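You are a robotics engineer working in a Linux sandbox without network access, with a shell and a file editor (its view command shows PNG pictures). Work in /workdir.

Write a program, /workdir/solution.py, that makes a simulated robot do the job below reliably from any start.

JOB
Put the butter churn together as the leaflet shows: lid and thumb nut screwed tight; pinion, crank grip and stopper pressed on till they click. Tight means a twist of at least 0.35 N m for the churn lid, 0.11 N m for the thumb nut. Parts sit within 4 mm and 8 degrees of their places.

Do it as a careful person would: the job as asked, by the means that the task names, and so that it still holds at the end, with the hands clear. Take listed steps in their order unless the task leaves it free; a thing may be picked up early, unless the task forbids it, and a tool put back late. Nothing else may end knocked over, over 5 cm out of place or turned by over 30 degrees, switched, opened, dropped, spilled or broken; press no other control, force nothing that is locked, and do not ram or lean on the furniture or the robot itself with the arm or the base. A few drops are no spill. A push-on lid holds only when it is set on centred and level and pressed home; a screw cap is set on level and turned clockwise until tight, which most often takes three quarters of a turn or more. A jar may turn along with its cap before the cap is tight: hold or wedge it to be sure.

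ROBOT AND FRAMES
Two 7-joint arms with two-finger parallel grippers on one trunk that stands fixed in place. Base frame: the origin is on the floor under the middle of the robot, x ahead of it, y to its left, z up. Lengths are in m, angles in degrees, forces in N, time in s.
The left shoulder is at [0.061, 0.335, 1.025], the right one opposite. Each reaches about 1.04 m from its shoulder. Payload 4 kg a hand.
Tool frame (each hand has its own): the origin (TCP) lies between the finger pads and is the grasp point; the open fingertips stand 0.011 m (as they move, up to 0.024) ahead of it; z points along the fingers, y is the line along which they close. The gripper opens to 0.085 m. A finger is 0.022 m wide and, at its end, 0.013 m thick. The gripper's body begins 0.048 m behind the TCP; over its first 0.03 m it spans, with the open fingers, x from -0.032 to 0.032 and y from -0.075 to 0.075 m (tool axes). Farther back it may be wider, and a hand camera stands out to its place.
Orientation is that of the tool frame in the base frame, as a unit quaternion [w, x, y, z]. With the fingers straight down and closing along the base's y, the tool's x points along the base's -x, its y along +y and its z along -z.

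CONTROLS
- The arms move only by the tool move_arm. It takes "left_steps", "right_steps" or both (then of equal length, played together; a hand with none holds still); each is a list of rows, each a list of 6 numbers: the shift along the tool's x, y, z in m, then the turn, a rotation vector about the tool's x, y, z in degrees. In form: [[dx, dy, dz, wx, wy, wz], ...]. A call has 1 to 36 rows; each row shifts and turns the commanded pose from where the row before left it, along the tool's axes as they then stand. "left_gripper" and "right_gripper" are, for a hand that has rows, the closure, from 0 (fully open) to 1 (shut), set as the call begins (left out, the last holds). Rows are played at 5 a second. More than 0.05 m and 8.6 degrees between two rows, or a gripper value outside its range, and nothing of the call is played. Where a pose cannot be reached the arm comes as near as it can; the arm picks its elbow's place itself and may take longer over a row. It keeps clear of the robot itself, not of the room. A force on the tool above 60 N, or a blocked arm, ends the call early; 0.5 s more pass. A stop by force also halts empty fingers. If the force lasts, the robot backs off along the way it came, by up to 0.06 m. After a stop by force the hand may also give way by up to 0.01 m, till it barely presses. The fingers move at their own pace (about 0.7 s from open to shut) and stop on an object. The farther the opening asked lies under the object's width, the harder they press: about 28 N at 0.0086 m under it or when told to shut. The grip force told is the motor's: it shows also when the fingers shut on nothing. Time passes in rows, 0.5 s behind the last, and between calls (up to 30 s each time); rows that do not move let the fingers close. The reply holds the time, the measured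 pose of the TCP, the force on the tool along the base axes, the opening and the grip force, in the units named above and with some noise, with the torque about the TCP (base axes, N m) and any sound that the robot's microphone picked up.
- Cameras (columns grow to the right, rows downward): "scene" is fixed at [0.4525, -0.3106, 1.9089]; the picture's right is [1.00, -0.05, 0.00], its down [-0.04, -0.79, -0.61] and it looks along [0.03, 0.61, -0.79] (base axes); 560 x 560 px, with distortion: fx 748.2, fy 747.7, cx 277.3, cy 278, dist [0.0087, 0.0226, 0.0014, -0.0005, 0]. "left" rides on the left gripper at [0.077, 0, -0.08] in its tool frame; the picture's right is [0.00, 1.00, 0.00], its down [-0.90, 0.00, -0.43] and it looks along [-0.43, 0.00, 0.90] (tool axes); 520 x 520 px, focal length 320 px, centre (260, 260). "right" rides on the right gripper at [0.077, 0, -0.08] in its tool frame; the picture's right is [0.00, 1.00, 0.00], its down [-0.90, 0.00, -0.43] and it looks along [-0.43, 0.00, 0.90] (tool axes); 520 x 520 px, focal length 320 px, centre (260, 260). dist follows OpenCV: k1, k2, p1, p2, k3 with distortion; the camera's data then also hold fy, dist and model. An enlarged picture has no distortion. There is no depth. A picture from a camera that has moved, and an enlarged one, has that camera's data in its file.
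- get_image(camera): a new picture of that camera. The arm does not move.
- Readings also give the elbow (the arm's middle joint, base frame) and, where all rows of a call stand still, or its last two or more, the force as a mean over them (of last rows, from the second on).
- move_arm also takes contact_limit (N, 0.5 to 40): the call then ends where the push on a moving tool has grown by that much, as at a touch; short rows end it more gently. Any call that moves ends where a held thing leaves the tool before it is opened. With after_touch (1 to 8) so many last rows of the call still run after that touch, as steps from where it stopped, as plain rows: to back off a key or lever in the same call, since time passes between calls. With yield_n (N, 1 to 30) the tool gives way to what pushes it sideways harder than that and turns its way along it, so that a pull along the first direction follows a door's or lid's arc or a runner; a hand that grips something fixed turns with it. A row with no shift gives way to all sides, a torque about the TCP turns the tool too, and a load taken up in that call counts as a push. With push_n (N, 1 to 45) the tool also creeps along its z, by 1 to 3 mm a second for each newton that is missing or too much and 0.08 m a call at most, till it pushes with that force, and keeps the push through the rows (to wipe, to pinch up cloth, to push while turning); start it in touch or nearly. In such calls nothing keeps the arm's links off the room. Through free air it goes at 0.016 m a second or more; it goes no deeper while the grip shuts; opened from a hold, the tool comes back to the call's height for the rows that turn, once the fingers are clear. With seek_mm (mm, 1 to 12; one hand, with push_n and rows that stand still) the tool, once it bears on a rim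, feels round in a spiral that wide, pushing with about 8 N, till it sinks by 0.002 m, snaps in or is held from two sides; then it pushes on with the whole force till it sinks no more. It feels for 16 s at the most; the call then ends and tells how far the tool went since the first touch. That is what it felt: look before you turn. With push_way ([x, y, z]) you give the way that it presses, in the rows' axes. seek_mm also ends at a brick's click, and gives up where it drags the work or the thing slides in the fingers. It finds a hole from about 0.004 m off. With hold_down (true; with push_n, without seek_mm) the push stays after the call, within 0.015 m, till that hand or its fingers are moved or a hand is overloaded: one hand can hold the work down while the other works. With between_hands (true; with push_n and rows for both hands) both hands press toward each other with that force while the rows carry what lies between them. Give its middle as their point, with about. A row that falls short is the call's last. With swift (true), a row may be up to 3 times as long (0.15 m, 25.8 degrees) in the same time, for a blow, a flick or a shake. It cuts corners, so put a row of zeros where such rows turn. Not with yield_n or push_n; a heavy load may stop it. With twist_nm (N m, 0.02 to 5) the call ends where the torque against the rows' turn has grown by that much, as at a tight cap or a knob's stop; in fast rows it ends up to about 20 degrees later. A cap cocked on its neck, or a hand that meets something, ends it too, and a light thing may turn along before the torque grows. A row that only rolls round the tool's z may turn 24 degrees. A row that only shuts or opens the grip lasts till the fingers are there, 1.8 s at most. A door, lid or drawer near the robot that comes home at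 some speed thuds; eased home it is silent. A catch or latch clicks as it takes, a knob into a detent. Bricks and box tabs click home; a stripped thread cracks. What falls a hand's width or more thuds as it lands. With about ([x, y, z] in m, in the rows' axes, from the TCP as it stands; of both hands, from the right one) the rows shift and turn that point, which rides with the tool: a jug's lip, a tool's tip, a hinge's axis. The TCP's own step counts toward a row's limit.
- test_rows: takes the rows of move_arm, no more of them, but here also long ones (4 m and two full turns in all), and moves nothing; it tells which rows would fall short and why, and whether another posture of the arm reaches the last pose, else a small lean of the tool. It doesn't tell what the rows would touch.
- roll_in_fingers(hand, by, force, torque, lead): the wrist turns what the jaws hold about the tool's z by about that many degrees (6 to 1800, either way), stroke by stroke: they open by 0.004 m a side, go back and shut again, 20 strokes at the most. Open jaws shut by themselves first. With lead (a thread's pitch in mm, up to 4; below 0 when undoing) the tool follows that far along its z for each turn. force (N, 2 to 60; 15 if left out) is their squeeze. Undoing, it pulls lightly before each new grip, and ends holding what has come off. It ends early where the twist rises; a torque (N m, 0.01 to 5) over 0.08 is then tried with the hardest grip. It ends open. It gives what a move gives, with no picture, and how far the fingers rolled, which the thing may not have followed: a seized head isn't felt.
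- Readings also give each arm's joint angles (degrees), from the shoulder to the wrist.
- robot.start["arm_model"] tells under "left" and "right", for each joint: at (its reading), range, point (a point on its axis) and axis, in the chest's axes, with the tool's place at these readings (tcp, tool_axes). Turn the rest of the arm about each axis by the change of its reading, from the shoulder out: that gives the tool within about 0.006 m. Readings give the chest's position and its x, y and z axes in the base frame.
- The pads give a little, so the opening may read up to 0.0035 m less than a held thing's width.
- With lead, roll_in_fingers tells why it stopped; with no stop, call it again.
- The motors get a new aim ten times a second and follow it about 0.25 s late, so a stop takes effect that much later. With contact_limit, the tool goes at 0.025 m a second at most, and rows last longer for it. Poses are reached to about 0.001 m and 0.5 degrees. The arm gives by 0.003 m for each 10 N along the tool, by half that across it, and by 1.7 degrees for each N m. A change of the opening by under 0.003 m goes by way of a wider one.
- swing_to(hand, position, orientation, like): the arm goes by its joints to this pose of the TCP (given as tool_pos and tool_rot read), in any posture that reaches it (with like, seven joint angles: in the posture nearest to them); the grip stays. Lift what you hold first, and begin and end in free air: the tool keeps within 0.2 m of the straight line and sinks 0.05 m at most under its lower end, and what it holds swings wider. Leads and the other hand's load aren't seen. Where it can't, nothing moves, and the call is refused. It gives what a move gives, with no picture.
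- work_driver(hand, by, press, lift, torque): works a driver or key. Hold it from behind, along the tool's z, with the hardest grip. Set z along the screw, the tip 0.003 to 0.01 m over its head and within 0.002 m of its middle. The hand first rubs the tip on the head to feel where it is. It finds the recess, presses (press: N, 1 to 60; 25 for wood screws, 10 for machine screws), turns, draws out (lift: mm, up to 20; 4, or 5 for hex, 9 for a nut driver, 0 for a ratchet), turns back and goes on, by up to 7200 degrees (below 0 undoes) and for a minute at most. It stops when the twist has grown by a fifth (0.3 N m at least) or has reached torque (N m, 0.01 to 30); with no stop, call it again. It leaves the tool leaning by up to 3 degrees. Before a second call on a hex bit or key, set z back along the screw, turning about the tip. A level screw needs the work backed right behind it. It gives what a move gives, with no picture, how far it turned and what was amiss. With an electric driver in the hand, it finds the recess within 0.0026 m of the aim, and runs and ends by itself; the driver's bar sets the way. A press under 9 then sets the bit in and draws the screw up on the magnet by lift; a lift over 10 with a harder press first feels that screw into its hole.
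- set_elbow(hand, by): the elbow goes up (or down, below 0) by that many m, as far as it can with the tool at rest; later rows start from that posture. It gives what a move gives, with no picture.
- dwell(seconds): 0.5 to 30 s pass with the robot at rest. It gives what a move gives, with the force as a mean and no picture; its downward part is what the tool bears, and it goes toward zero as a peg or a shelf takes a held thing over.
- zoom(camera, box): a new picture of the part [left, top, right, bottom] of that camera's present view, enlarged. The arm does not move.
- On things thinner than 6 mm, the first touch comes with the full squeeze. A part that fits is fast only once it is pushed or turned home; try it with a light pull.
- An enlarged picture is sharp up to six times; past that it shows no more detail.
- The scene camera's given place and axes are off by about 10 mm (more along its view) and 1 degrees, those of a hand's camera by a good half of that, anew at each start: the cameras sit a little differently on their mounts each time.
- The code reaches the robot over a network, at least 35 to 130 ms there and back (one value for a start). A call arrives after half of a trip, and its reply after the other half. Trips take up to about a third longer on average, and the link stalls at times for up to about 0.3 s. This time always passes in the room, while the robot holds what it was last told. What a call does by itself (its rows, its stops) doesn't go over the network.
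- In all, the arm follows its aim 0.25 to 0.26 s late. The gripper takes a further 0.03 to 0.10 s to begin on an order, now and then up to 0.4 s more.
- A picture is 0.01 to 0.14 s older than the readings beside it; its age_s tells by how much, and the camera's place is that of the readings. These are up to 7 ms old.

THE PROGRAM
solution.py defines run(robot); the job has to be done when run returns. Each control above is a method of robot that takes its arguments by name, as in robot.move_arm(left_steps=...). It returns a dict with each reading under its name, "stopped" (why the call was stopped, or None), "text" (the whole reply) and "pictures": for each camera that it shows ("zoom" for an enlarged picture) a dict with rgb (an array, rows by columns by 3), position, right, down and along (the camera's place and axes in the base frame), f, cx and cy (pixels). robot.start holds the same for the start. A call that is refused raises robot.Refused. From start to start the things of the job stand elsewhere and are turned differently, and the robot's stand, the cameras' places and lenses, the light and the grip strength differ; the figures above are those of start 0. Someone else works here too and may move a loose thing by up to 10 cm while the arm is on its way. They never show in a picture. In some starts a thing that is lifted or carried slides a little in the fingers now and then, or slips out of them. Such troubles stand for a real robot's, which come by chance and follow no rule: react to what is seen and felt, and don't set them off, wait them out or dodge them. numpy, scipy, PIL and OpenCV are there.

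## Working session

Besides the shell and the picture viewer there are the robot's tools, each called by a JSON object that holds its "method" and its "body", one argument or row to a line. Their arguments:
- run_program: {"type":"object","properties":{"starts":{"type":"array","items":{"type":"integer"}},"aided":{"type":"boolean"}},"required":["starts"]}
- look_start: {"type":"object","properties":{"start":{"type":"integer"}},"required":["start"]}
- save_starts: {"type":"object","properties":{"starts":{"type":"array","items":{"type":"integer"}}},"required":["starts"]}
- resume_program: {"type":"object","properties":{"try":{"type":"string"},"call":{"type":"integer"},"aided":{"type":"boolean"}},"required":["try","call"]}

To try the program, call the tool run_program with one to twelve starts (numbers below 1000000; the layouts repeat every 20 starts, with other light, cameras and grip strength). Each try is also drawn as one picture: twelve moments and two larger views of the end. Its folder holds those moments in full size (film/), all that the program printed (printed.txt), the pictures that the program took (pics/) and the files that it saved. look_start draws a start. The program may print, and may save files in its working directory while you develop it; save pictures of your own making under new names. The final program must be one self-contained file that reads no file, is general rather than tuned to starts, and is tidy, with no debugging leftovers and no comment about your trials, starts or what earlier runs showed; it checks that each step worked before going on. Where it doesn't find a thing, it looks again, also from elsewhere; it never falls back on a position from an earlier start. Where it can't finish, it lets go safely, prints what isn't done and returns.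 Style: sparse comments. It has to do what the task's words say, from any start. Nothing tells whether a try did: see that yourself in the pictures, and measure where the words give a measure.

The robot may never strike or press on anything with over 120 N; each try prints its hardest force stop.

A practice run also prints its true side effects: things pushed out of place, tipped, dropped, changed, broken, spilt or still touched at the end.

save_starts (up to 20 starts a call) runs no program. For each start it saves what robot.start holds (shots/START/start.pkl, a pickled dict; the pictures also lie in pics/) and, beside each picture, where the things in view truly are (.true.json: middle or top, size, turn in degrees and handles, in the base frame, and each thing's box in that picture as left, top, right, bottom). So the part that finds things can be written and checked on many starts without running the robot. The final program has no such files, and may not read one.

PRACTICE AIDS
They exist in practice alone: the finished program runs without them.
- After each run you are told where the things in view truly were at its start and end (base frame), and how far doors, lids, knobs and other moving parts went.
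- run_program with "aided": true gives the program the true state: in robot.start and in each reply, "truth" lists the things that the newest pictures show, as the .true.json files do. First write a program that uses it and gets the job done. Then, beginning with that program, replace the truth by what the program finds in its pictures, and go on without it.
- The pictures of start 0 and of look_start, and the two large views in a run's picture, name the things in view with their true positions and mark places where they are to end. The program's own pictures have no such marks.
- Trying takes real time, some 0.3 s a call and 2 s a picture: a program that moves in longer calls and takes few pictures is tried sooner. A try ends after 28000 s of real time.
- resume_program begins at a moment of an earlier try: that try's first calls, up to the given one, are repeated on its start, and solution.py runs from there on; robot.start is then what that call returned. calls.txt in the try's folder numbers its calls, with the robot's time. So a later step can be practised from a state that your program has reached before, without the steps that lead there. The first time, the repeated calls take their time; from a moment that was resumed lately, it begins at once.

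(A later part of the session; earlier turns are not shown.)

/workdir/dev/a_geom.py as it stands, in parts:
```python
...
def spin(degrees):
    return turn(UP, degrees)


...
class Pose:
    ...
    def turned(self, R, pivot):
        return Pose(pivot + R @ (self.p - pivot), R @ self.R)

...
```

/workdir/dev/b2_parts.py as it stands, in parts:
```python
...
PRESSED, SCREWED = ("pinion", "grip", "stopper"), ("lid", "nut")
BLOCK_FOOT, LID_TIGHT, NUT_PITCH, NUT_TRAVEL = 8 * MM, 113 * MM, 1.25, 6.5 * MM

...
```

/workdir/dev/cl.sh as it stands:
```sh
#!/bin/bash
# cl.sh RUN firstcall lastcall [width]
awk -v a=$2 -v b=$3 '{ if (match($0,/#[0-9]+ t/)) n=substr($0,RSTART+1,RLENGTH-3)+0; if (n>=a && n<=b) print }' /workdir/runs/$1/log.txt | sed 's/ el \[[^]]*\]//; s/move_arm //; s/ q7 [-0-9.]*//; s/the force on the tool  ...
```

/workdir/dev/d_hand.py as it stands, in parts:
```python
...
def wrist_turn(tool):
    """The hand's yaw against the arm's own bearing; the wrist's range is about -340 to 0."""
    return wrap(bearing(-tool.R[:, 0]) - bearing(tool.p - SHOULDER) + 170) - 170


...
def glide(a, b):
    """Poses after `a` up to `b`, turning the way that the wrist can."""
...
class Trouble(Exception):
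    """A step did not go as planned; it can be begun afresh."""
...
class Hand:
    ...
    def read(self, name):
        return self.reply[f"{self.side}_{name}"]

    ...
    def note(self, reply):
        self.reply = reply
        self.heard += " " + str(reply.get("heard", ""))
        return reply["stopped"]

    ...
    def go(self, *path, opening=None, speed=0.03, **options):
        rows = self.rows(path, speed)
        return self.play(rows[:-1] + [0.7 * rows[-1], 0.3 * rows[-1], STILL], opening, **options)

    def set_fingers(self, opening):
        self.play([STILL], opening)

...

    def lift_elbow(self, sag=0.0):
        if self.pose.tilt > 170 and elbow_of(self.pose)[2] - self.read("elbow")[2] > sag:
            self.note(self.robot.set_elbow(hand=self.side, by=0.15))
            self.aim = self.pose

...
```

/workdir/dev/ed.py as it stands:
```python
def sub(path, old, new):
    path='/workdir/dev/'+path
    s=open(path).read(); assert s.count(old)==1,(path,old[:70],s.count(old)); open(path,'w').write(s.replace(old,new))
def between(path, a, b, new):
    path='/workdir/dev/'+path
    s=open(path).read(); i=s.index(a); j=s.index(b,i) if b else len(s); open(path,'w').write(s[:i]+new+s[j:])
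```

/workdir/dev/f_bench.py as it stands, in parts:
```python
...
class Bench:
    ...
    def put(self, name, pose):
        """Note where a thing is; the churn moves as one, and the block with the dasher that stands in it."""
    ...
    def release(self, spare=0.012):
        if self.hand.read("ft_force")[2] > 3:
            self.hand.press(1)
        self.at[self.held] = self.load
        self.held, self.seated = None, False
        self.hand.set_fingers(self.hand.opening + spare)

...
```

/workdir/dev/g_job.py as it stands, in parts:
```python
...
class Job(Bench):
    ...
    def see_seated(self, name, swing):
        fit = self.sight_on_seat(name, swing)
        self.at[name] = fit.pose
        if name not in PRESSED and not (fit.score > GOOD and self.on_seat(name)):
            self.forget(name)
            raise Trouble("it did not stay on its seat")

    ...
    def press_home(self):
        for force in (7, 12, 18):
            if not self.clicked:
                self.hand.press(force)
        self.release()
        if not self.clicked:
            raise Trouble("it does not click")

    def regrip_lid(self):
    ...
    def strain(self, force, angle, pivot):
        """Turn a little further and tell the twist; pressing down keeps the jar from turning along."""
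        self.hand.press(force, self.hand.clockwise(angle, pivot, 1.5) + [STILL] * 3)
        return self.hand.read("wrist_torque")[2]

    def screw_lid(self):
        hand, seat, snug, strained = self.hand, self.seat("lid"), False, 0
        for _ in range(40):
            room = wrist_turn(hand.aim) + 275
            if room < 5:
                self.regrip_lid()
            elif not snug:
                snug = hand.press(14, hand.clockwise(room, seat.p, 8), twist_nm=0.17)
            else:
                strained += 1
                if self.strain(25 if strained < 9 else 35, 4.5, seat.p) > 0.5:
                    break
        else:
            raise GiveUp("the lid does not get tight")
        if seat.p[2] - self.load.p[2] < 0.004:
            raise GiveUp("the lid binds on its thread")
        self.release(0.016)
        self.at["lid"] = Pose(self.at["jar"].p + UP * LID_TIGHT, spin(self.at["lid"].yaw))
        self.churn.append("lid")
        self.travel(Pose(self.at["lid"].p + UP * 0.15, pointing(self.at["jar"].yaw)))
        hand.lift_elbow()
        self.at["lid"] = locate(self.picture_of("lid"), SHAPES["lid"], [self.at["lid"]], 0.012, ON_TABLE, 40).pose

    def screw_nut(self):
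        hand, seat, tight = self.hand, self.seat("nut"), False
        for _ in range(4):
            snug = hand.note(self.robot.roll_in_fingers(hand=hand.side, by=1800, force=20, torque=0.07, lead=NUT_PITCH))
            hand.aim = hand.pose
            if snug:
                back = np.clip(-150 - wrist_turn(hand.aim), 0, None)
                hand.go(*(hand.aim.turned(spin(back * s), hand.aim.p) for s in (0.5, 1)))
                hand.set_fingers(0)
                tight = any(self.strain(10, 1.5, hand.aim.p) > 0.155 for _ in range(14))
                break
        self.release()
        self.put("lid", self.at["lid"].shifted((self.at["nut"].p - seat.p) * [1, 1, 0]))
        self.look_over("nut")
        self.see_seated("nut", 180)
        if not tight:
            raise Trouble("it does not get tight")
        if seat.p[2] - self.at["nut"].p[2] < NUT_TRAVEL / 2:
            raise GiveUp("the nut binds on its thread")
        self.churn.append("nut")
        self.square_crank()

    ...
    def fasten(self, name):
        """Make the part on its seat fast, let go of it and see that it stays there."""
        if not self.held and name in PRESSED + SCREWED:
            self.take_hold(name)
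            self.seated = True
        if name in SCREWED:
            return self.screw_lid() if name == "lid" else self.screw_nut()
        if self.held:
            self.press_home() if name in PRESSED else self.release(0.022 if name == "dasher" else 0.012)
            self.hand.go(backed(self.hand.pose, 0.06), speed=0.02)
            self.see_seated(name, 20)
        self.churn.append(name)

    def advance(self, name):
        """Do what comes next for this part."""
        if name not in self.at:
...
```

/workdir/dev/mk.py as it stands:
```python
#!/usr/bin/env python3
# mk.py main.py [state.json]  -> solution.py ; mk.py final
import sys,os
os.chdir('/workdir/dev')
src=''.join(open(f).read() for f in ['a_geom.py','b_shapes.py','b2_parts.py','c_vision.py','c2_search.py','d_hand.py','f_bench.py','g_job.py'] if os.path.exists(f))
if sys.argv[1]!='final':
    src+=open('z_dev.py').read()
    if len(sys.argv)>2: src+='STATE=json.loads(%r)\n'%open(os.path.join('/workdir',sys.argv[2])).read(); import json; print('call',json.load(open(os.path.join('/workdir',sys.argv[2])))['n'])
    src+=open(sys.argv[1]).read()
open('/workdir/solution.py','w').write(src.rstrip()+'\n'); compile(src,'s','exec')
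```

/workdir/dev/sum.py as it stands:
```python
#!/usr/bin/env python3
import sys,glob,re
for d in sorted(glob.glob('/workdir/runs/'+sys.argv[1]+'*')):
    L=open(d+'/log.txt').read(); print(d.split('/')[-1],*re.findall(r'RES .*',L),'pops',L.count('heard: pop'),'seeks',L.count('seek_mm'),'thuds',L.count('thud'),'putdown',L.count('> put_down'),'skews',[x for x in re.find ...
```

{"method": "run_program", "body": {
  "starts": [50,51,52,53,54,55,56],
  "aided": true
}}

```text
start 50: the program ran to its end; ended at 643 s after 339 calls; force stops 0; side effects: none; picture: runs/033_start50/film.png
truly, at the start (base frame, m): churn jar middle [0.562, 0.515, 0.802], turned -22.0 degrees; churn dasher middle [0.382, 0.588, 0.829], turned 64.0 degrees; shaft bush middle [0.425, 0.47, 0.75], turned 60.0 degrees; drive gear middle [0.287, 0.715, 0.752], turned 40.0 degrees; churn crank middle [0.471, 0.373, 0.756], turned -35.0 degrees; churn lid middle [0.687, 0.361, 0.782], turned -20.0 degrees; pinion gear middle [0.312, 0.634, 0.75], turned 38.0 degrees; thumb nut middle [0.654, 0.244, 0.751], turned 68.0 degrees; crank grip middle [0.618, 0.206, 0.762], turned 23.0 degrees; stopper middle [0.479, 0.684, 0.754], turned 15.0 degrees; dasher block middle [0.382, 0.588, 0.754], turned 64.0 degrees; churn leaflet middle [0.679, 0.695, 0.873], turned -46.0 degrees
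truly, at the end (base frame, m): churn jar middle [0.577, 0.521, 0.802], turned -29.0 degrees; churn dasher middle [0.601, 0.508, 0.828], turned 32.0 degrees; shaft bush middle [0.601, 0.508, 0.883], turned 59.0 degrees; drive gear middle [0.632, 0.491, 0.906], turned 35.0 degrees; churn crank middle [0.658, 0.475, 0.934], turned -31.0 degrees; churn lid middle [0.601, 0.508, 0.896], turned -29.0 degrees; pinion gear middle [0.601, 0.508, 0.904], turned 8.0 degrees; thumb nut middle [0.632, 0.49, 0.942], turned 8.0 degrees; crank grip middle [0.684, 0.459, 0.951], turned 47.0 degrees; stopper middle [0.571, 0.524, 0.885], turned -14.0 degrees; dasher block middle [0.382, 0.588, 0.754], turned 64.0 degrees
The churn is put together.
gear@191:L it left the fingers; grip@307:T it does not click

start 51: the program ran to its end; ended at 571 s after 272 calls; force stops 0; side effects: none; picture: runs/033_start51/film.png
truly, at the start (base frame, m): churn jar middle [0.579, 0.514, 0.802], turned -38.0 degrees; churn dasher middle [0.437, 0.593, 0.829], turned 42.0 degrees; shaft bush middle [0.459, 0.49, 0.75], turned 18.0 degrees; drive gear middle [0.32, 0.637, 0.752], turned 66.0 degrees; churn crank middle [0.465, 0.374, 0.756], turned -42.0 degrees; churn lid middle [0.707, 0.355, 0.782], turned 3.0 degrees; pinion gear middle [0.307, 0.545, 0.75], turned 66.0 degrees; thumb nut middle [0.621, 0.277, 0.751], turned 54.0 degrees; crank grip middle [0.589, 0.205, 0.762], turned 70.0 degrees; stopper middle [0.372, 0.57, 0.754], turned 41.0 degrees; dasher block middle [0.437, 0.593, 0.754], turned 42.0 degrees
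truly, at the end (base frame, m): churn jar middle [0.58, 0.511, 0.802], turned -42.0 degrees; churn dasher middle [0.6, 0.493, 0.828], turned 25.0 degrees; shaft bush middle [0.6, 0.493, 0.883], turned -12.0 degrees; drive gear middle [0.628, 0.47, 0.906], turned 32.0 degrees; churn crank middle [0.651, 0.45, 0.934], turned -42.0 degrees; churn lid middle [0.6, 0.493, 0.896], turned -40.0 degrees; pinion gear middle [0.6, 0.493, 0.904], turned 42.0 degrees; thumb nut middle [0.628, 0.47, 0.942], turned -39.0 degrees; crank grip middle [0.673, 0.429, 0.951], turned 89.0 degrees; stopper middle [0.574, 0.515, 0.885], turned 2.0 degrees; dasher block middle [0.437, 0.592, 0.754], turned 42.0 degrees
The churn is put together.

start 52: the program ran to its end; ended at 586 s after 317 calls; force stops 0; side effects: none; picture: runs/033_start52/film.png
truly, at the start (base frame, m): churn jar middle [0.483, 0.508, 0.802], turned -36.0 degrees; churn dasher middle [0.451, 0.698, 0.829], turned 68.0 degrees; shaft bush middle [0.349, 0.447, 0.75], turned 69.0 degrees; drive gear middle [0.242, 0.561, 0.752], turned 51.0 degrees; churn crank middle [0.562, 0.341, 0.756], turned -55.0 degrees; churn lid middle [0.697, 0.418, 0.782], turned -35.0 degrees; pinion gear middle [0.309, 0.531, 0.75], turned 9.0 degrees; thumb nut middle [0.642, 0.265, 0.751], turned 31.0 degrees; crank grip middle [0.636, 0.187, 0.762], turned 42.0 degrees; stopper middle [0.369, 0.611, 0.754], turned 44.0 degrees; dasher block middle [0.451, 0.698, 0.754], turned 68.0 degrees
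truly, at the end (base frame, m): churn jar middle [0.483, 0.506, 0.802], turned -36.0 degrees; churn dasher middle [0.504, 0.49, 0.828], turned 46.0 degrees; shaft bush middle [0.504, 0.49, 0.883], turned 64.0 degrees; drive gear middle [0.534, 0.469, 0.906], turned 19.0 degrees; churn crank middle [0.558, 0.451, 0.934], turned -38.0 degrees; churn lid middle [0.504, 0.49, 0.896], turned -35.0 degrees; pinion gear middle [0.504, 0.49, 0.904], turned -15.0 degrees; thumb nut middle [0.534, 0.47, 0.942], turned -64.0 degrees; crank grip middle [0.582, 0.432, 0.951], turned 65.0 degrees; stopper middle [0.476, 0.51, 0.885], turned 10.0 degrees
The churn is put together.

start 53: the program ran to its end; ended at 609 s after 305 calls; force stops 0; side effects: none; picture: runs/033_start53/film.png
truly, at the start (base frame, m): churn jar middle [0.535, 0.504, 0.802], turned -31.0 degrees; churn dasher middle [0.431, 0.663, 0.829], turned 17.0 degrees; shaft bush middle [0.362, 0.416, 0.75], turned 52.0 degrees; drive gear middle [0.361, 0.601, 0.752], turned 43.0 degrees; churn crank middle [0.446, 0.369, 0.756], turned -50.0 degrees; churn lid middle [0.68, 0.384, 0.782], turned -36.0 degrees; pinion gear middle [0.329, 0.521, 0.75], turned 37.0 degrees; thumb nut middle [0.603, 0.23, 0.751], turned 82.0 degrees; crank grip middle [0.783, 0.247, 0.762], turned 18.0 degrees; stopper middle [0.305, 0.657, 0.754], turned 62.0 degrees; dasher block middle [0.431, 0.663, 0.754], turned 17.0 degrees
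truly, at the end (base frame, m): churn jar middle [0.541, 0.511, 0.802], turned -40.0 degrees; churn dasher middle [0.561, 0.493, 0.828], turned -11.0 degrees; shaft bush middle [0.562, 0.494, 0.883], turned 35.0 degrees; drive gear middle [0.59, 0.472, 0.906], turned 12.0 degrees; churn crank middle [0.614, 0.452, 0.934], turned -39.0 degrees; churn lid middle [0.562, 0.494, 0.896], turned -38.0 degrees; pinion gear middle [0.561, 0.493, 0.904], turned -3.0 degrees; thumb nut middle [0.59, 0.472, 0.942], turned -20.0 degrees; crank grip middle [0.638, 0.433, 0.951], turned 37.0 degrees; stopper middle [0.535, 0.514, 0.885], turned 18.0 degrees; dasher block middle [0.431, 0.662, 0.754], turned 17.0 degrees
The churn is put together.
grip@258:T the fingers missed it; grip@261:T it is not where it was

start 54: the program ran to its end; ended at 614 s after 347 calls; force stops 0; side effects: none; picture: runs/033_start54/film.png
truly, at the start (base frame, m): churn jar middle [0.538, 0.544, 0.802], turned -23.0 degrees; churn dasher middle [0.403, 0.639, 0.829], turned 50.0 degrees; shaft bush middle [0.389, 0.528, 0.75], turned 39.0 degrees; drive gear middle [0.281, 0.589, 0.752], turned 37.0 degrees; churn crank middle [0.481, 0.319, 0.756], turned -32.0 degrees; churn lid middle [0.691, 0.356, 0.782], turned -23.0 degrees; pinion gear middle [0.432, 0.481, 0.75], turned 23.0 degrees; thumb nut middle [0.562, 0.294, 0.751], turned 55.0 degrees; crank grip middle [0.78, 0.287, 0.762], turned 18.0 degrees; stopper middle [0.285, 0.668, 0.754], turned 50.0 degrees; dasher block middle [0.403, 0.639, 0.754], turned 50.0 degrees; churn leaflet middle [0.8, 0.599, 0.873], turned -37.0 degrees
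truly, at the end (base frame, m): churn jar middle [0.541, 0.543, 0.802], turned -24.0 degrees; churn dasher middle [0.565, 0.532, 0.828], turned 25.0 degrees; shaft bush middle [0.565, 0.532, 0.883], turned 6.0 degrees; drive gear middle [0.599, 0.519, 0.906], turned 6.0 degrees; churn crank middle [0.627, 0.508, 0.934], turned -21.0 degrees; churn lid middle [0.565, 0.532, 0.896], turned -22.0 degrees; pinion gear middle [0.565, 0.532, 0.904], turned 28.0 degrees; thumb nut middle [0.598, 0.518, 0.942], turned -53.0 degrees; crank grip middle [0.656, 0.497, 0.951], turned 27.0 degrees; stopper middle [0.533, 0.544, 0.885], turned 10.0 degrees; dasher block middle [0.403, 0.639, 0.754], turned 50.0 degrees
The churn is put together.
bush@163:T the fingers missed it; bush@167:T it is not where it was

start 55: the program ran to its end; ended at 596 s after 285 calls; force stops 0; side effects: none; picture: runs/033_start55/film.png
truly, at the start (base frame, m): churn jar middle [0.52, 0.503, 0.802], turned -17.0 degrees; churn dasher middle [0.458, 0.659, 0.829], turned 42.0 degrees; shaft bush middle [0.344, 0.557, 0.75], turned 47.0 degrees; drive gear middle [0.372, 0.627, 0.752], turned 52.0 degrees; churn crank middle [0.616, 0.344, 0.756], turned -54.0 degrees; churn lid middle [0.753, 0.417, 0.782], turned 10.0 degrees; pinion gear middle [0.334, 0.457, 0.75], turned 41.0 degrees; thumb nut middle [0.614, 0.239, 0.751], turned 51.0 degrees; crank grip middle [0.739, 0.22, 0.762], turned 27.0 degrees; stopper middle [0.329, 0.685, 0.754], turned 81.0 degrees; dasher block middle [0.458, 0.659, 0.754], turned 42.0 degrees; churn leaflet middle [0.666, 0.772, 0.873], turned -44.0 degrees
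truly, at the end (base frame, m): churn jar middle [0.52, 0.501, 0.802], turned -24.0 degrees; churn dasher middle [0.545, 0.491, 0.828], turned 18.0 degrees; shaft bush middle [0.545, 0.491, 0.883], turned 25.0 degrees; drive gear middle [0.577, 0.476, 0.906], turned 23.0 degrees; churn crank middle [0.605, 0.463, 0.934], turned -25.0 degrees; churn lid middle [0.544, 0.491, 0.896], turned -25.0 degrees; pinion gear middle [0.545, 0.491, 0.904], turned 12.0 degrees; thumb nut middle [0.577, 0.476, 0.942], turned -45.0 degrees; crank grip middle [0.632, 0.45, 0.951], turned 53.0 degrees; stopper middle [0.514, 0.505, 0.885], turned 48.0 degrees; dasher block middle [0.458, 0.659, 0.754], turned 42.0 degrees
The churn is put together.

start 56: the program ran to its end; ended at 633 s after 316 calls; force stops 0; side effects: none; picture: runs/033_start56/film.png
truly, at the start (base frame, m): churn jar middle [0.513, 0.526, 0.802], turned -60.0 degrees; churn dasher middle [0.402, 0.619, 0.829], turned 49.0 degrees; shaft bush middle [0.422, 0.459, 0.75], turned 71.0 degrees; drive gear middle [0.283, 0.602, 0.752], turned 24.0 degrees; churn crank middle [0.511, 0.282, 0.756], turned -34.0 degrees; churn lid middle [0.668, 0.368, 0.782], turned -56.0 degrees; pinion gear middle [0.379, 0.423, 0.75], turned 39.0 degrees; thumb nut middle [0.664, 0.237, 0.751], turned 66.0 degrees; crank grip middle [0.638, 0.162, 0.762], turned 82.0 degrees; stopper middle [0.36, 0.702, 0.754], turned 63.0 degrees; dasher block middle [0.402, 0.619, 0.754], turned 49.0 degrees
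truly, at the end (base frame, m): churn jar middle [0.527, 0.528, 0.802], turned -72.0 degrees; churn dasher middle [0.535, 0.503, 0.828], turned 18.0 degrees; shaft bush middle [0.535, 0.503, 0.883], turned 18.0 degrees; drive gear middle [0.546, 0.468, 0.906], turned -37.0 degrees; churn crank middle [0.556, 0.44, 0.934], turned -72.0 degrees; churn lid middle [0.535, 0.503, 0.896], turned -72.0 degrees; pinion gear middle [0.535, 0.503, 0.904], turned -5.0 degrees; thumb nut middle [0.546, 0.469, 0.942], turned -24.0 degrees; crank grip middle [0.566, 0.411, 0.951], turned 109.0 degrees; stopper middle [0.525, 0.535, 0.885], turned -17.0 degrees; dasher block middle [0.402, 0.619, 0.754], turned 49.0 degrees
The churn is put together.
nut@253:T it does not get tight
```

```bash
cd /workdir; dev/sum.py 033; dev/cl.sh 033_start56 232 275 150 | grep -v "^ *<\|locate" | head -60
```

```text
033_start50 RES 287 MB 62 s pops 0 seeks 1 thuds 0 putdown 0 skews [('grip', '0.61', '8.5'), ('grip', '0.66', '8.5'), ('grip', '0.61', '8.2')]
033_start51 RES 268 MB 49 s pops 0 seeks 0 thuds 0 putdown 0 skews []
033_start52 RES 287 MB 52 s pops 0 seeks 0 thuds 0 putdown 0 skews []
033_start53 RES 266 MB 59 s pops 0 seeks 0 thuds 0 putdown 0 skews []
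033_start54 RES 275 MB 49 s pops 0 seeks 0 thuds 0 putdown 1 skews [('bush', '0.85', '15.9'), ('bush', '0.86', '16.0'), ('bush', '0.87', '16.0'), ('grip', '0.63', '8.4'), ('grip', '0.64', '8.4'), ('grip', '0.63', '8.2')]
033_start55 RES 255 MB 47 s pops 0 seeks 0 thuds 0 putdown 0 skews [('crank', '0.61', '7.8'), ('crank', '0.67', '7.9'), ('crank', '0.68', '8.0')]
033_start56 RES 287 MB 46 s pops 0 seeks 0 thuds 0 putdown 1 skews [('bush', '0.84', '15.8'), ('bush', '0.88', '16.0'), ('bush', '0.89', '16.1')]
 #232 t496.8 {1, gripper: 1.0} (543.7,467.4,966.0 yaw -134.4 tilt 0.5) F [-0.5, 1.1, 0.3] Tz -0.02 w 0.0273
 #233 t498.2 {4, push_n: 10.0} (543.8,467.5,965.9 yaw -136.0 tilt 0.6) F [-2.8, -0.3, 9.0] Tz 0.09 w 0.0273
 #234 t499.6 {4, push_n: 10.0} (544.0,467.5,965.9 yaw -137.4 tilt 0.6) F [-3.7, 0.1, 9.8] Tz 0.03 w 0.0268
 #235 t501.0 {4, push_n: 10.0} (544.2,467.6,965.9 yaw -139.0 tilt 0.3) F [-3.6, 0.0, 9.2] Tz 0.1 w 0.0268
 #236 t502.4 {4, push_n: 10.0} (544.2,467.6,965.8 yaw -140.4 tilt 0.5) F [-4.3, 0.2, 11.3] Tz 0.08 w 0.0268
 #237 t503.8 {4, push_n: 10.0} (544.1,467.7,965.8 yaw -141.8 tilt 0.7) F [-3.1, 2.4, 9.9] Tz 0.08 w 0.0268
 #238 t505.2 {4, push_n: 10.0} (544.5,467.4,965.8 yaw -143.2 tilt 0.9) F [-3.1, 1.3, 9.5] Tz 0.07 w 0.0268
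 #239 t506.6 {4, push_n: 10.0} (544.2,468.0,965.4 yaw -144.8 tilt 0.7) F [-3.6, 0.4, 10.9] Tz 0.13 w 0.0268
 #240 t508.0 {4, push_n: 10.0} (544.5,468.0,965.4 yaw -146.3 tilt 0.8) F [-1.6, 2.2, 8.9] Tz 0.07 w 0.0268
 #241 t509.4 {4, push_n: 10.0} (544.7,468.4,965.4 yaw -147.6 tilt 0.9) F [-2.6, 2.2, 11.2] Tz 0.04 w 0.0268
 #242 t510.8 {4, push_n: 10.0} (544.6,468.8,965.5 yaw -149.2 tilt 1.0) F [-2.1, 1.8, 10.6] Tz 0.1 w 0.0268
 #243 t512.1 {4, push_n: 10.0} (544.8,468.5,965.5 yaw -150.6 tilt 1.0) F [-2.0, 2.6, 11.1] Tz 0.08 w 0.0268
 #244 t513.5 {4, push_n: 10.0} (544.8,469.0,965.5 yaw -152.2 tilt 1.1) F [0.2, 3.4, 10.5] Tz 0.1 w 0.0268
 #245 t514.9 {4, push_n: 10.0} (545.1,468.7,965.5 yaw -153.5 tilt 1.1) F [0.7, 2.1, 8.7] Tz 0.07 w 0.0268
 #246 t516.3 {4, push_n: 10.0} (545.6,468.6,965.5 yaw -155.3 tilt 1.1) F [1.3, 2.6, 9.9] Tz 0.15 w 0.0268
 #247 t517.9 {5, push_n: 1.0} (545.2,467.9,965.3 yaw -155.7 tilt 1.0) F [2.5, 2.6, 0.8] Tz -0.07 w 0.0268
 #248 t518.9 {1, gripper: 0.544} (544.6,467.2,964.4 yaw -155.8 tilt 0.5) F [0.4, -0.1, 0.5] Tz 0.03 w 0.0386
 #249 t520.1 {3} (544.1,466.0,979.4 yaw -155.8 tilt 0.5) F [0.3, -0.1, -0.1] Tz 0.04 w 0.0386
 #250 t521.1 {2} (544.1,466.0,979.1 yaw -155.8 tilt 0.5) F [-1.0, -0.5, 0.8] Tz 0.04 w 0.0386
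 #251 t526.7 {25, gripper: 0.0} (565.5,466.0,1039.9 yaw -4.6 tilt 0.4) F [0.4, -0.8, -0.2] Tz 0.01 w 0.0854
 TRUTH churn jar [0.527, 0.528, 0.802] -71.0 tilt 0 [0.74, 0.865]
 TRUTH churn crank [0.549, 0.438, 0.934] -86.0 tilt 2 [0.916, 0.951]
 TRUTH thumb nut [0.546, 0.469, 0.942] -22.0 tilt 0 [0.931, 0.953]
! fasten Trouble('it does not get tight')
> fasten nut
 #254 t528.9 {4, gripper: 0.415} (546.4,467.0,1024.4 yaw -0.2 tilt 0.6) F [0.2, 0.4, 0.8] Tz 0.01 w 0.0504
 AT nut (546.9,467.9,932.1 yaw -111.9 tilt 0.7) mid [0.5469 0.4678 0.9431]
 TRUTH thumb nut [0.546, 0.469, 0.942] -22.0 tilt 0 [0.931, 0.953]
 #256 t530.8 {3, cl: 6} (545.7,466.5,1005.9 yaw -0.2 tilt 0.8) F [-0.4, -0.7, 0.2] Tz 0.02 w 0.0504
 #257 t533.6 {11, cl: 6} (547.4,468.1,965.1 yaw -0.2 tilt 0.8) F [-0.7, 0.0, -0.4] Tz -0.02 w 0.0504
 #258 t534.8 {1, gripper: 1.0} (547.4,468.5,965.5 yaw 0.1 tilt 0.8) F [1.2, -0.1, 0.0] Tz 0.1 w 0.0271
 #259 t545.8 roll_in_fingers  (547.3,468.4,965.6 yaw -0.2 tilt 0.6) F [-1.0, -0.3, 0.3] Tz 0.01 w 0.0408 fingers rolled: 0.0 strokes: 2 stopped: the t
 #260 t547.2 {4} (547.3,468.4,965.6 yaw -0.2 tilt 0.6) F [-0.5, 0.0, 0.2] Tz -0.02 w 0.0408
 #261 t548.2 {1, gripper: 1.0} (547.6,468.3,965.8 yaw -0.2 tilt 0.6) F [-0.7, -0.1, 0.5] Tz -0.02 w 0.0273
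 #262 t549.6 {4, push_n: 10.0} (547.6,468.3,965.7 yaw -1.1 tilt 0.5) F [-1.7, -0.6, 11.2] Tz 0.08 w 0.0273
 #263 t551.0 {4, push_n: 10.0} (547.8,468.2,965.6 yaw -2.9 tilt 0.7) F [-1.5, -0.3, 10.0] Tz 0.17 w 0.0273
 #264 t552.6 {5, push_n: 1.0} (547.8,468.2,965.6 yaw -2.9 tilt 0.7) F [0.4, 0.2, 0.1] Tz 0.03 w 0.0273
 #265 t553.6 {1, gripper: 0.538} (547.6,468.4,964.4 yaw -2.9 tilt 0.7) F [-0.5, 0.4, -0.4] Tz -0.03 w 0.0403
 #266 t554.8 {3} (546.6,469.1,995.6 yaw -2.9 tilt 0.7) F [-0.5, -0.6, -0.3] Tz 0.01 w 0.0403
 #267 t556.4 {5, gripper: 0.0} (567.5,466.2,1039.2 yaw -5.0 tilt 0.4) F [0.6, -0.3, -0.6] Tz 0.02 w 0.0851
 > square_crank
  #271 t561.4 {17, gripper: 0.176} (565.9,409.9,1009.9 yaw -72.0 tilt 0.1) F [1.3, 0.9, 0.1] Tz 0.01 w 0.0702
  #272 t564.3 {12, cl: 6} (565.7,410.4,959.9 yaw -72.0 tilt 0.1) F [0.5, -0.1, -0.7] Tz -0.04 w 0.0702
  #273 t565.5 {1, gripper: 0.529} (565.8,410.4,960.0 yaw -72.0 tilt 0.1) F [-0.5, -0.3, -0.5] Tz -0.02 w 0.0404
  #274 t566.5 {1, gripper: 0.765} (565.7,410.5,960.0 yaw -72.0 tilt 0.1) F [-1.0, 0.5, 0.6] Tz 0.02 w 0.0201
  #275 t567.5 {1, gripper: 0.882} (565.7,410.5,960.0 yaw -72.0 tilt 0.1) F [-0.6, -0.1, -0.2] Tz 0.0 w 0.0103
```

```bash
cd /workdir; dev/cl.sh 033_start50 292 322 170 | grep -v "^ *<" | head -50
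```

```text
 #295 t565.1 {6} (676.6,463.4,1032.3 yaw -29.1 tilt 6.8) F [-0.3, 0.1, 0.1] Tz -0.01 w 0.0255
 grip grip s=0.61 skew 8.2 (-3.9,0.3,-48.1 yaw 50.4 tilt 8.2) True
 #297 t567.3 {8, cl: 6} (677.1,464.2,1003.4 yaw -29.1 tilt 6.8) F [-0.3, 0.0, -0.2] Tz 0.03 w 0.0255
 > slide_on (677.9,464.1,929.9 yaw 21.2 tilt 1.6) (678.4,463.8,949.9 yaw 21.2 tilt 1.6)
  #298 t568.7 {9, cl: 6} (677.5,464.0,997.4 yaw -29.1 tilt 6.8) F [-0.5, 0.1, 1.7] Tz -0.03 w 0.0255 stopped in row 4 : TOUCH
  #299 t570.3 {5, push_n: 7.0} (677.7,464.2,996.8 yaw -29.3 tilt 6.9) F [-0.7, 0.2, 7.4] Tz 0.01 w 0.0255
  #300 t584.5 {5, push_n: 8.0, seek_mm: 3} (676.5,463.7,986.9 yaw -30.3 tilt 6.7) F [-0.2, 0.7, 2.4] Tz 0.03 w 0.0255 the left tool went since the first touch: [-0.0014, 
  #301 t585.8 {5, cl: 6} (676.6,463.9,986.4 yaw -29.3 tilt 6.8) F [-0.3, 1.0, 2.6] Tz -0.01 w 0.0255 stopped in row 4 : TOUCH
  #302 t587.4 {5, push_n: 7.0} (676.7,463.9,985.4 yaw -29.3 tilt 6.9) F [-0.6, 0.7, 4.6] Tz -0.01 w 0.0255
> fasten grip
 #303 t588.9 {5, push_n: 7.0} (677.3,463.7,984.8 yaw -29.3 tilt 6.9) F [0.4, -0.1, 6.6] Tz -0.04 w 0.0255
 #304 t590.5 {5, push_n: 12.0} (677.8,463.9,983.9 yaw -29.4 tilt 7.2) F [-0.1, -0.1, 11.1] Tz -0.01 w 0.0255
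 #305 t592.0 {5, push_n: 18.0} (678.8,462.8,980.7 yaw -29.5 tilt 7.7) F [1.7, -1.1, 15.0] Tz 0.01 w 0.0255
 #306 t593.6 {5, push_n: 1.0} (678.0,462.1,981.8 yaw -29.0 tilt 7.0) F [1.6, -0.3, 2.2] Tz -0.02 w 0.0255
 #307 t594.6 {1, gripper: 0.559} (676.3,463.7,980.9 yaw -29.1 tilt 7.0) F [0.3, -0.5, -0.1] Tz 0.0 w 0.0382
 TRUTH churn jar [0.577, 0.521, 0.802] -29.0 tilt 0 [0.74, 0.865]
 TRUTH churn crank [0.658, 0.475, 0.934] -31.0 tilt 2 [0.916, 0.951]
 TRUTH crank grip [0.684, 0.459, 0.952] 47.0 tilt 2 [0.93, 0.975]
! fasten Trouble('it does not click')
> fasten grip
 #308 t596.1 {4} (673.2,465.4,1010.8 yaw -29.0 tilt 6.8) F [-0.8, -0.2, -0.1] Tz 0.05 w 0.0382
 #309 t598.1 {7, gripper: 0.435} (672.8,470.3,1041.9 yaw -49.7 tilt 6.5) F [0.9, 0.1, -0.2] Tz 0.01 w 0.0484
 locate grip Fit(683.4,460.7,931.1 yaw 21.1 tilt 2.2) s=0.65
 AT grip (683.4,460.7,931.1 yaw 21.1 tilt 2.2) mid [0.6842 0.4602 0.953 ]
 TRUTH crank grip [0.684, 0.459, 0.952] 47.0 tilt 2 [0.93, 0.975]
 #311 t600.1 {3, cl: 6} (680.2,466.3,1019.8 yaw -49.8 tilt 6.0) F [0.9, 0.5, 0.5] Tz 0.02 w 0.0484
 #312 t602.9 {11, cl: 6} (682.3,461.8,979.6 yaw -49.8 tilt 5.6) F [0.4, -0.2, -0.1] Tz 0.0 w 0.0484
 #313 t604.0 {1, gripper: 1.0} (682.3,461.9,979.7 yaw -49.8 tilt 5.6) F [0.0, 0.6, 0.9] Tz 0.01 w 0.0256
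 #314 t605.8 {5, push_n: 7.0} (682.6,461.3,977.1 yaw -50.0 tilt 5.6) F [1.1, -0.5, 6.8] Tz 0.02 w 0.0256 heard: snap
 #315 t607.4 {5, push_n: 1.0} (682.3,461.7,977.9 yaw -50.0 tilt 5.8) F [0.1, 0.5, 0.7] Tz 0.0 w 0.0256
 #316 t608.3 {1, gripper: 0.558} (682.5,461.8,977.1 yaw -50.0 tilt 5.8) F [1.1, -0.8, 0.6] Tz 0.02 w 0.0377
 #317 t610.1 {6} (679.7,466.9,1036.8 yaw -49.8 tilt 5.8) F [0.0, 0.7, 0.0] Tz -0.01 w 0.0377
 locate grip Fit(684.0,460.5,929.7 yaw 21.1 tilt 1.9) s=0.66
 TRUTH churn jar [0.577, 0.521, 0.802] -29.0 tilt 0 [0.74, 0.865]
 TRUTH churn crank [0.658, 0.475, 0.934] -31.0 tilt 2 [0.916, 0.951]
 TRUTH crank grip [0.684, 0.459, 0.951] 47.0 tilt 2 [0.928, 0.973]
> pick stopper
 #319 t614.8 {19, gripper: 0.494} (479.1,683.8,836.1 yaw -0.2 tilt 0.3) F [0.5, -1.2, 0.4] Tz 0.03 w 0.0436
 locate stopper Fit(479.7,684.5,741.2 yaw -0.1 tilt 0.7) s=0.83
 locate stopper Fit(480.1,684.7,740.5 yaw 0.3 tilt 0.0) s=0.78
 AT stopper (480.1,684.7,740.5 yaw 0.3 tilt 0.0) mid [0.4802 0.6847 0.7545]
 TRUTH stopper [0.479, 0.684, 0.754] 15.0 tilt 0 [0.74, 0.768]
 #321 t616.6 {3, cl: 6} (479.4,684.2,816.4 yaw -0.1 tilt 0.3) F [-0.4, 0.7, -0.1] Tz -0.03 w 0.0436
 #322 t619.3 {11, cl: 6} (479.5,684.2,776.1 yaw 0.1 tilt 0.3) F [0.2, -0.4, -0.1] Tz 0.0 w 0.0436
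```

```bash
cd /workdir; for d in runs/027* runs/033*; do echo "${d#runs/}: nut $(grep 'steps: 4, push_n: 10.0' $d/log.txt | grep -o 'Tz [-0-9.]*' | cut -c4- | tr '\n' ' ') | lid $(grep 'push_n: [23]5.0' $d/log.txt | grep -o 'Tz [-0-9.]*' | cut -c4- | tr '\n' ' ') | jar $(grep 'TRUTH churn jar' $d/log.txt | awk '{print $7}' | uniq | tr '\n' ' ')"; done; grep -h "roll_in" runs/033_start56/log.txt | cut -c150-600
```

```text
027_start11: nut 0.15 0.14 0.13 0.17  | lid 0.04 0.18 0.18 0.38 0.43 0.51  | jar -38.0 -41.0 -40.0 -45.0 
027_start12: nut 0.05 0.09 0.1 0.12 0.11 0.15 0.16  | lid 0.29 0.42 0.5 0.53  | jar -36.0 -37.0 -36.0 -39.0 -40.0 
027_start14: nut 0.08 0.1 0.13 0.07 0.11 0.09 0.16  | lid -0.06 0.15 0.28 0.36 0.39 0.51  | jar -23.0 -24.0 -26.0 
027_start15: nut 0.06 0.07 0.11 0.09 0.09 0.16  | lid -0.12 -0.01 0.31 0.44 0.37 0.55  | jar -17.0 -19.0 -18.0 -31.0 
027_start16: nut 0.12 0.11 0.13 0.15 0.12 0.16  | lid 0.37 0.43 0.49 0.56  | jar -60.0 -64.0 -63.0 -62.0 -61.0 -62.0 
027_start18: nut 0.05 0.02 0.06 0.02 0.12 0.18  | lid 0.31 0.44 0.53  | jar -38.0 -41.0 -51.0 
027_start19: nut 0.13 0.09 0.14 0.15 0.14 0.15 0.19  | lid -0.22 0.27 0.34 0.43 0.51  | jar -56.0 -54.0 -52.0 -57.0 -58.0 
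033_start50: nut 0.13 0.11 0.12 0.11 0.12 0.12 0.12 0.1 0.17  | lid 0.39 0.48 0.58  | jar -22.0 -21.0 -23.0 -29.0 
033_start51: nut 0.1 0.12 0.11 0.1 0.18  | lid 0.36 0.44 0.51  | jar -38.0 -39.0 -42.0 
033_start52: nut 0.04 0.09 0.13 0.14 0.16  | lid 0.22 0.13 0.34 0.49 0.58  | jar -36.0 -35.0 -36.0 
033_start53: nut 0.02 0.06 0.11 0.1 0.09 0.11 0.07 0.11 0.1 0.15 0.12 0.15 0.16  | lid 0.36 0.42 0.58  | jar -31.0 -32.0 -40.0 
033_start54: nut 0.07 0.09 0.08 0.15 0.11 0.16  | lid -0.15 0.16 0.29 0.38 0.45 0.52  | jar -23.0 -22.0 -23.0 -24.0 
033_start55: nut 0.07 0.1 0.13 0.1 0.18  | lid 0.33 0.38 0.24 0.24 0.49 0.63  | jar -17.0 -19.0 -24.0 
033_start56: nut 0.09 0.03 0.1 0.08 0.08 0.07 0.13 0.07 0.04 0.1 0.08 0.1 0.07 0.15 0.08 0.17  | lid 0.34 0.48 0.49 0.59  | jar -60.0 -62.0 -71.0 -72.0 
0.01 w 0.041 q7 156.2 el [0.24, 0.48, 1.37] fingers rolled: 1030.0 strokes: 6
 -0.03 w 0.041 q7 82.3 el [0.25, 0.46, 1.38] fingers rolled: 866.0 strokes: 7 stopped: the twist at the wrist rose to the torque asked for
 0.01 w 0.0408 q7 -148.9 el [0.29, 0.32, 1.38] fingers rolled: 0.0 strokes: 2 stopped: the twist at the wrist rose to the torque asked for
```

```bash
cd /workdir; python3 - <<'E'
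exec(open('/workdir/dev/ed.py').read())
between('g_job.py','    def screw_nut(self):','        self.release()\n        self.put("lid"','''    def tighten_nut(self):
        """Whether it gets tight; one reading of the twist is too noisy to go by."""
        hand, twists = self.hand, []
        back = max(-150 - wrist_turn(hand.aim), 0)
        hand.go(*glide(hand.aim, hand.aim.turned(spin(back), hand.aim.p)))
        hand.set_fingers(0)
        while len(twists) < 30 and sum(twists[-3:]) / 3 < NUT_TWIST:
            twists.append(self.strain(10, 1.5, hand.aim.p))
        return sum(twists[-3:]) / 3 >= NUT_TWIST

    def screw_nut(self):
        hand, seat = self.hand, self.seat("nut")
        tight = any(hand.roll(1800, 0.07, NUT_PITCH) for _ in range(4)) and self.tighten_nut()
''')
sub('d_hand.py','    def lift_elbow(','''    def roll(self, angle, torque, pitch):
        """Run a nut down between the fingers; whether it came to a stop."""
        stopped = self.note(self.robot.roll_in_fingers(hand=self.side, by=angle, force=20, torque=torque, lead=pitch))
        self.aim = self.pose
        return bool(stopped)

    def lift_elbow(''')
sub('b2_parts.py','BLOCK_FOOT, LID_TIGHT,','LID_TWIST, NUT_TWIST = 0.5, 0.165\nBLOCK_FOOT, LID_TIGHT,')
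sub('g_job.py','4.5, seat.p) > 0.5:','4.5, seat.p) > LID_TWIST:')
sub('g_job.py','''        self.release()
        if not self.clicked:
            raise Trouble("it does not click")
''','''        self.release()
''')
sub('g_job.py','''            self.see_seated(name, 20)
        self.churn.append(name)
''','''            self.see_seated(name, 20)
        if name in PRESSED and not self.clicked:
            raise Trouble("it does not click")
        self.churn.append(name)
''')
E
dev/mk.py e0.py; rm -rf runs/033*/pics; grep -n "def see_seated" -A8 dev/g_job.py
```

```text
80:    def see_seated(self, name, swing):
81-        fit = self.sight_on_seat(name, swing)
82-        self.at[name] = fit.pose
83-        if name not in PRESSED and not (fit.score > GOOD and self.on_seat(name)):
84-            self.forget(name)
85-            raise Trouble("it did not stay on its seat")
86-
87-    def find(self, name):
88-        """A part that fell near the churn may have landed on its seat."""
```

```bash
cd /workdir && ls dev && wc -l dev/[a-g]*.py && ls runs | tail -5 && df -h . | tail -1
```

```text
a_geom.py
b2_parts.py
b_shapes.py
bl.sh
c2_search.py
c_vision.py
cl.sh
d_hand.py
e0.py
e1.py
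e10.py
e11.py
e12.py
e13.py
e14.py
e2.py
e3.py
e4.py
e5.py
e6.py
e7.py
e8.py
e9.py
ed.py
f_bench.py
g_job.py
geo.py
lg.sh
lib0.py
mk.py
off.py
ortho.py
ov.py
sum.py
t1.py
t10.py
t11.py
t12.py
t13.py
t14.py
t15.py
t16.py
t17.py
t18.py
t19.py
t2.py
t20.py
t21.py
t22.py
t23.py
t24.py
t25.py
t26.py
t3.py
t4.py
t5.py
t6.py
t7.py
t8.py
t9.py
z_dev.py
   87 dev/a_geom.py
   88 dev/b2_parts.py
  144 dev/b_shapes.py
  146 dev/c2_search.py
  175 dev/c_vision.py
  264 dev/d_hand.py
    0 dev/e0.py
   17 dev/e1.py
   30 dev/e10.py
   36 dev/e11.py
   20 dev/e12.py
   30 dev/e13.py
   31 dev/e14.py
   33 dev/e2.py
   32 dev/e3.py
   11 dev/e4.py
   21 dev/e5.py
   11 dev/e6.py
   14 dev/e7.py
   12 dev/e8.py
   10 dev/e9.py
    6 dev/ed.py
  418 dev/f_bench.py
  319 dev/g_job.py
   29 dev/geo.py
 1984 total
033_start52
033_start53
033_start54
033_start55
033_start56
/dev/vda        252G  2.1G   80G   3% /
```

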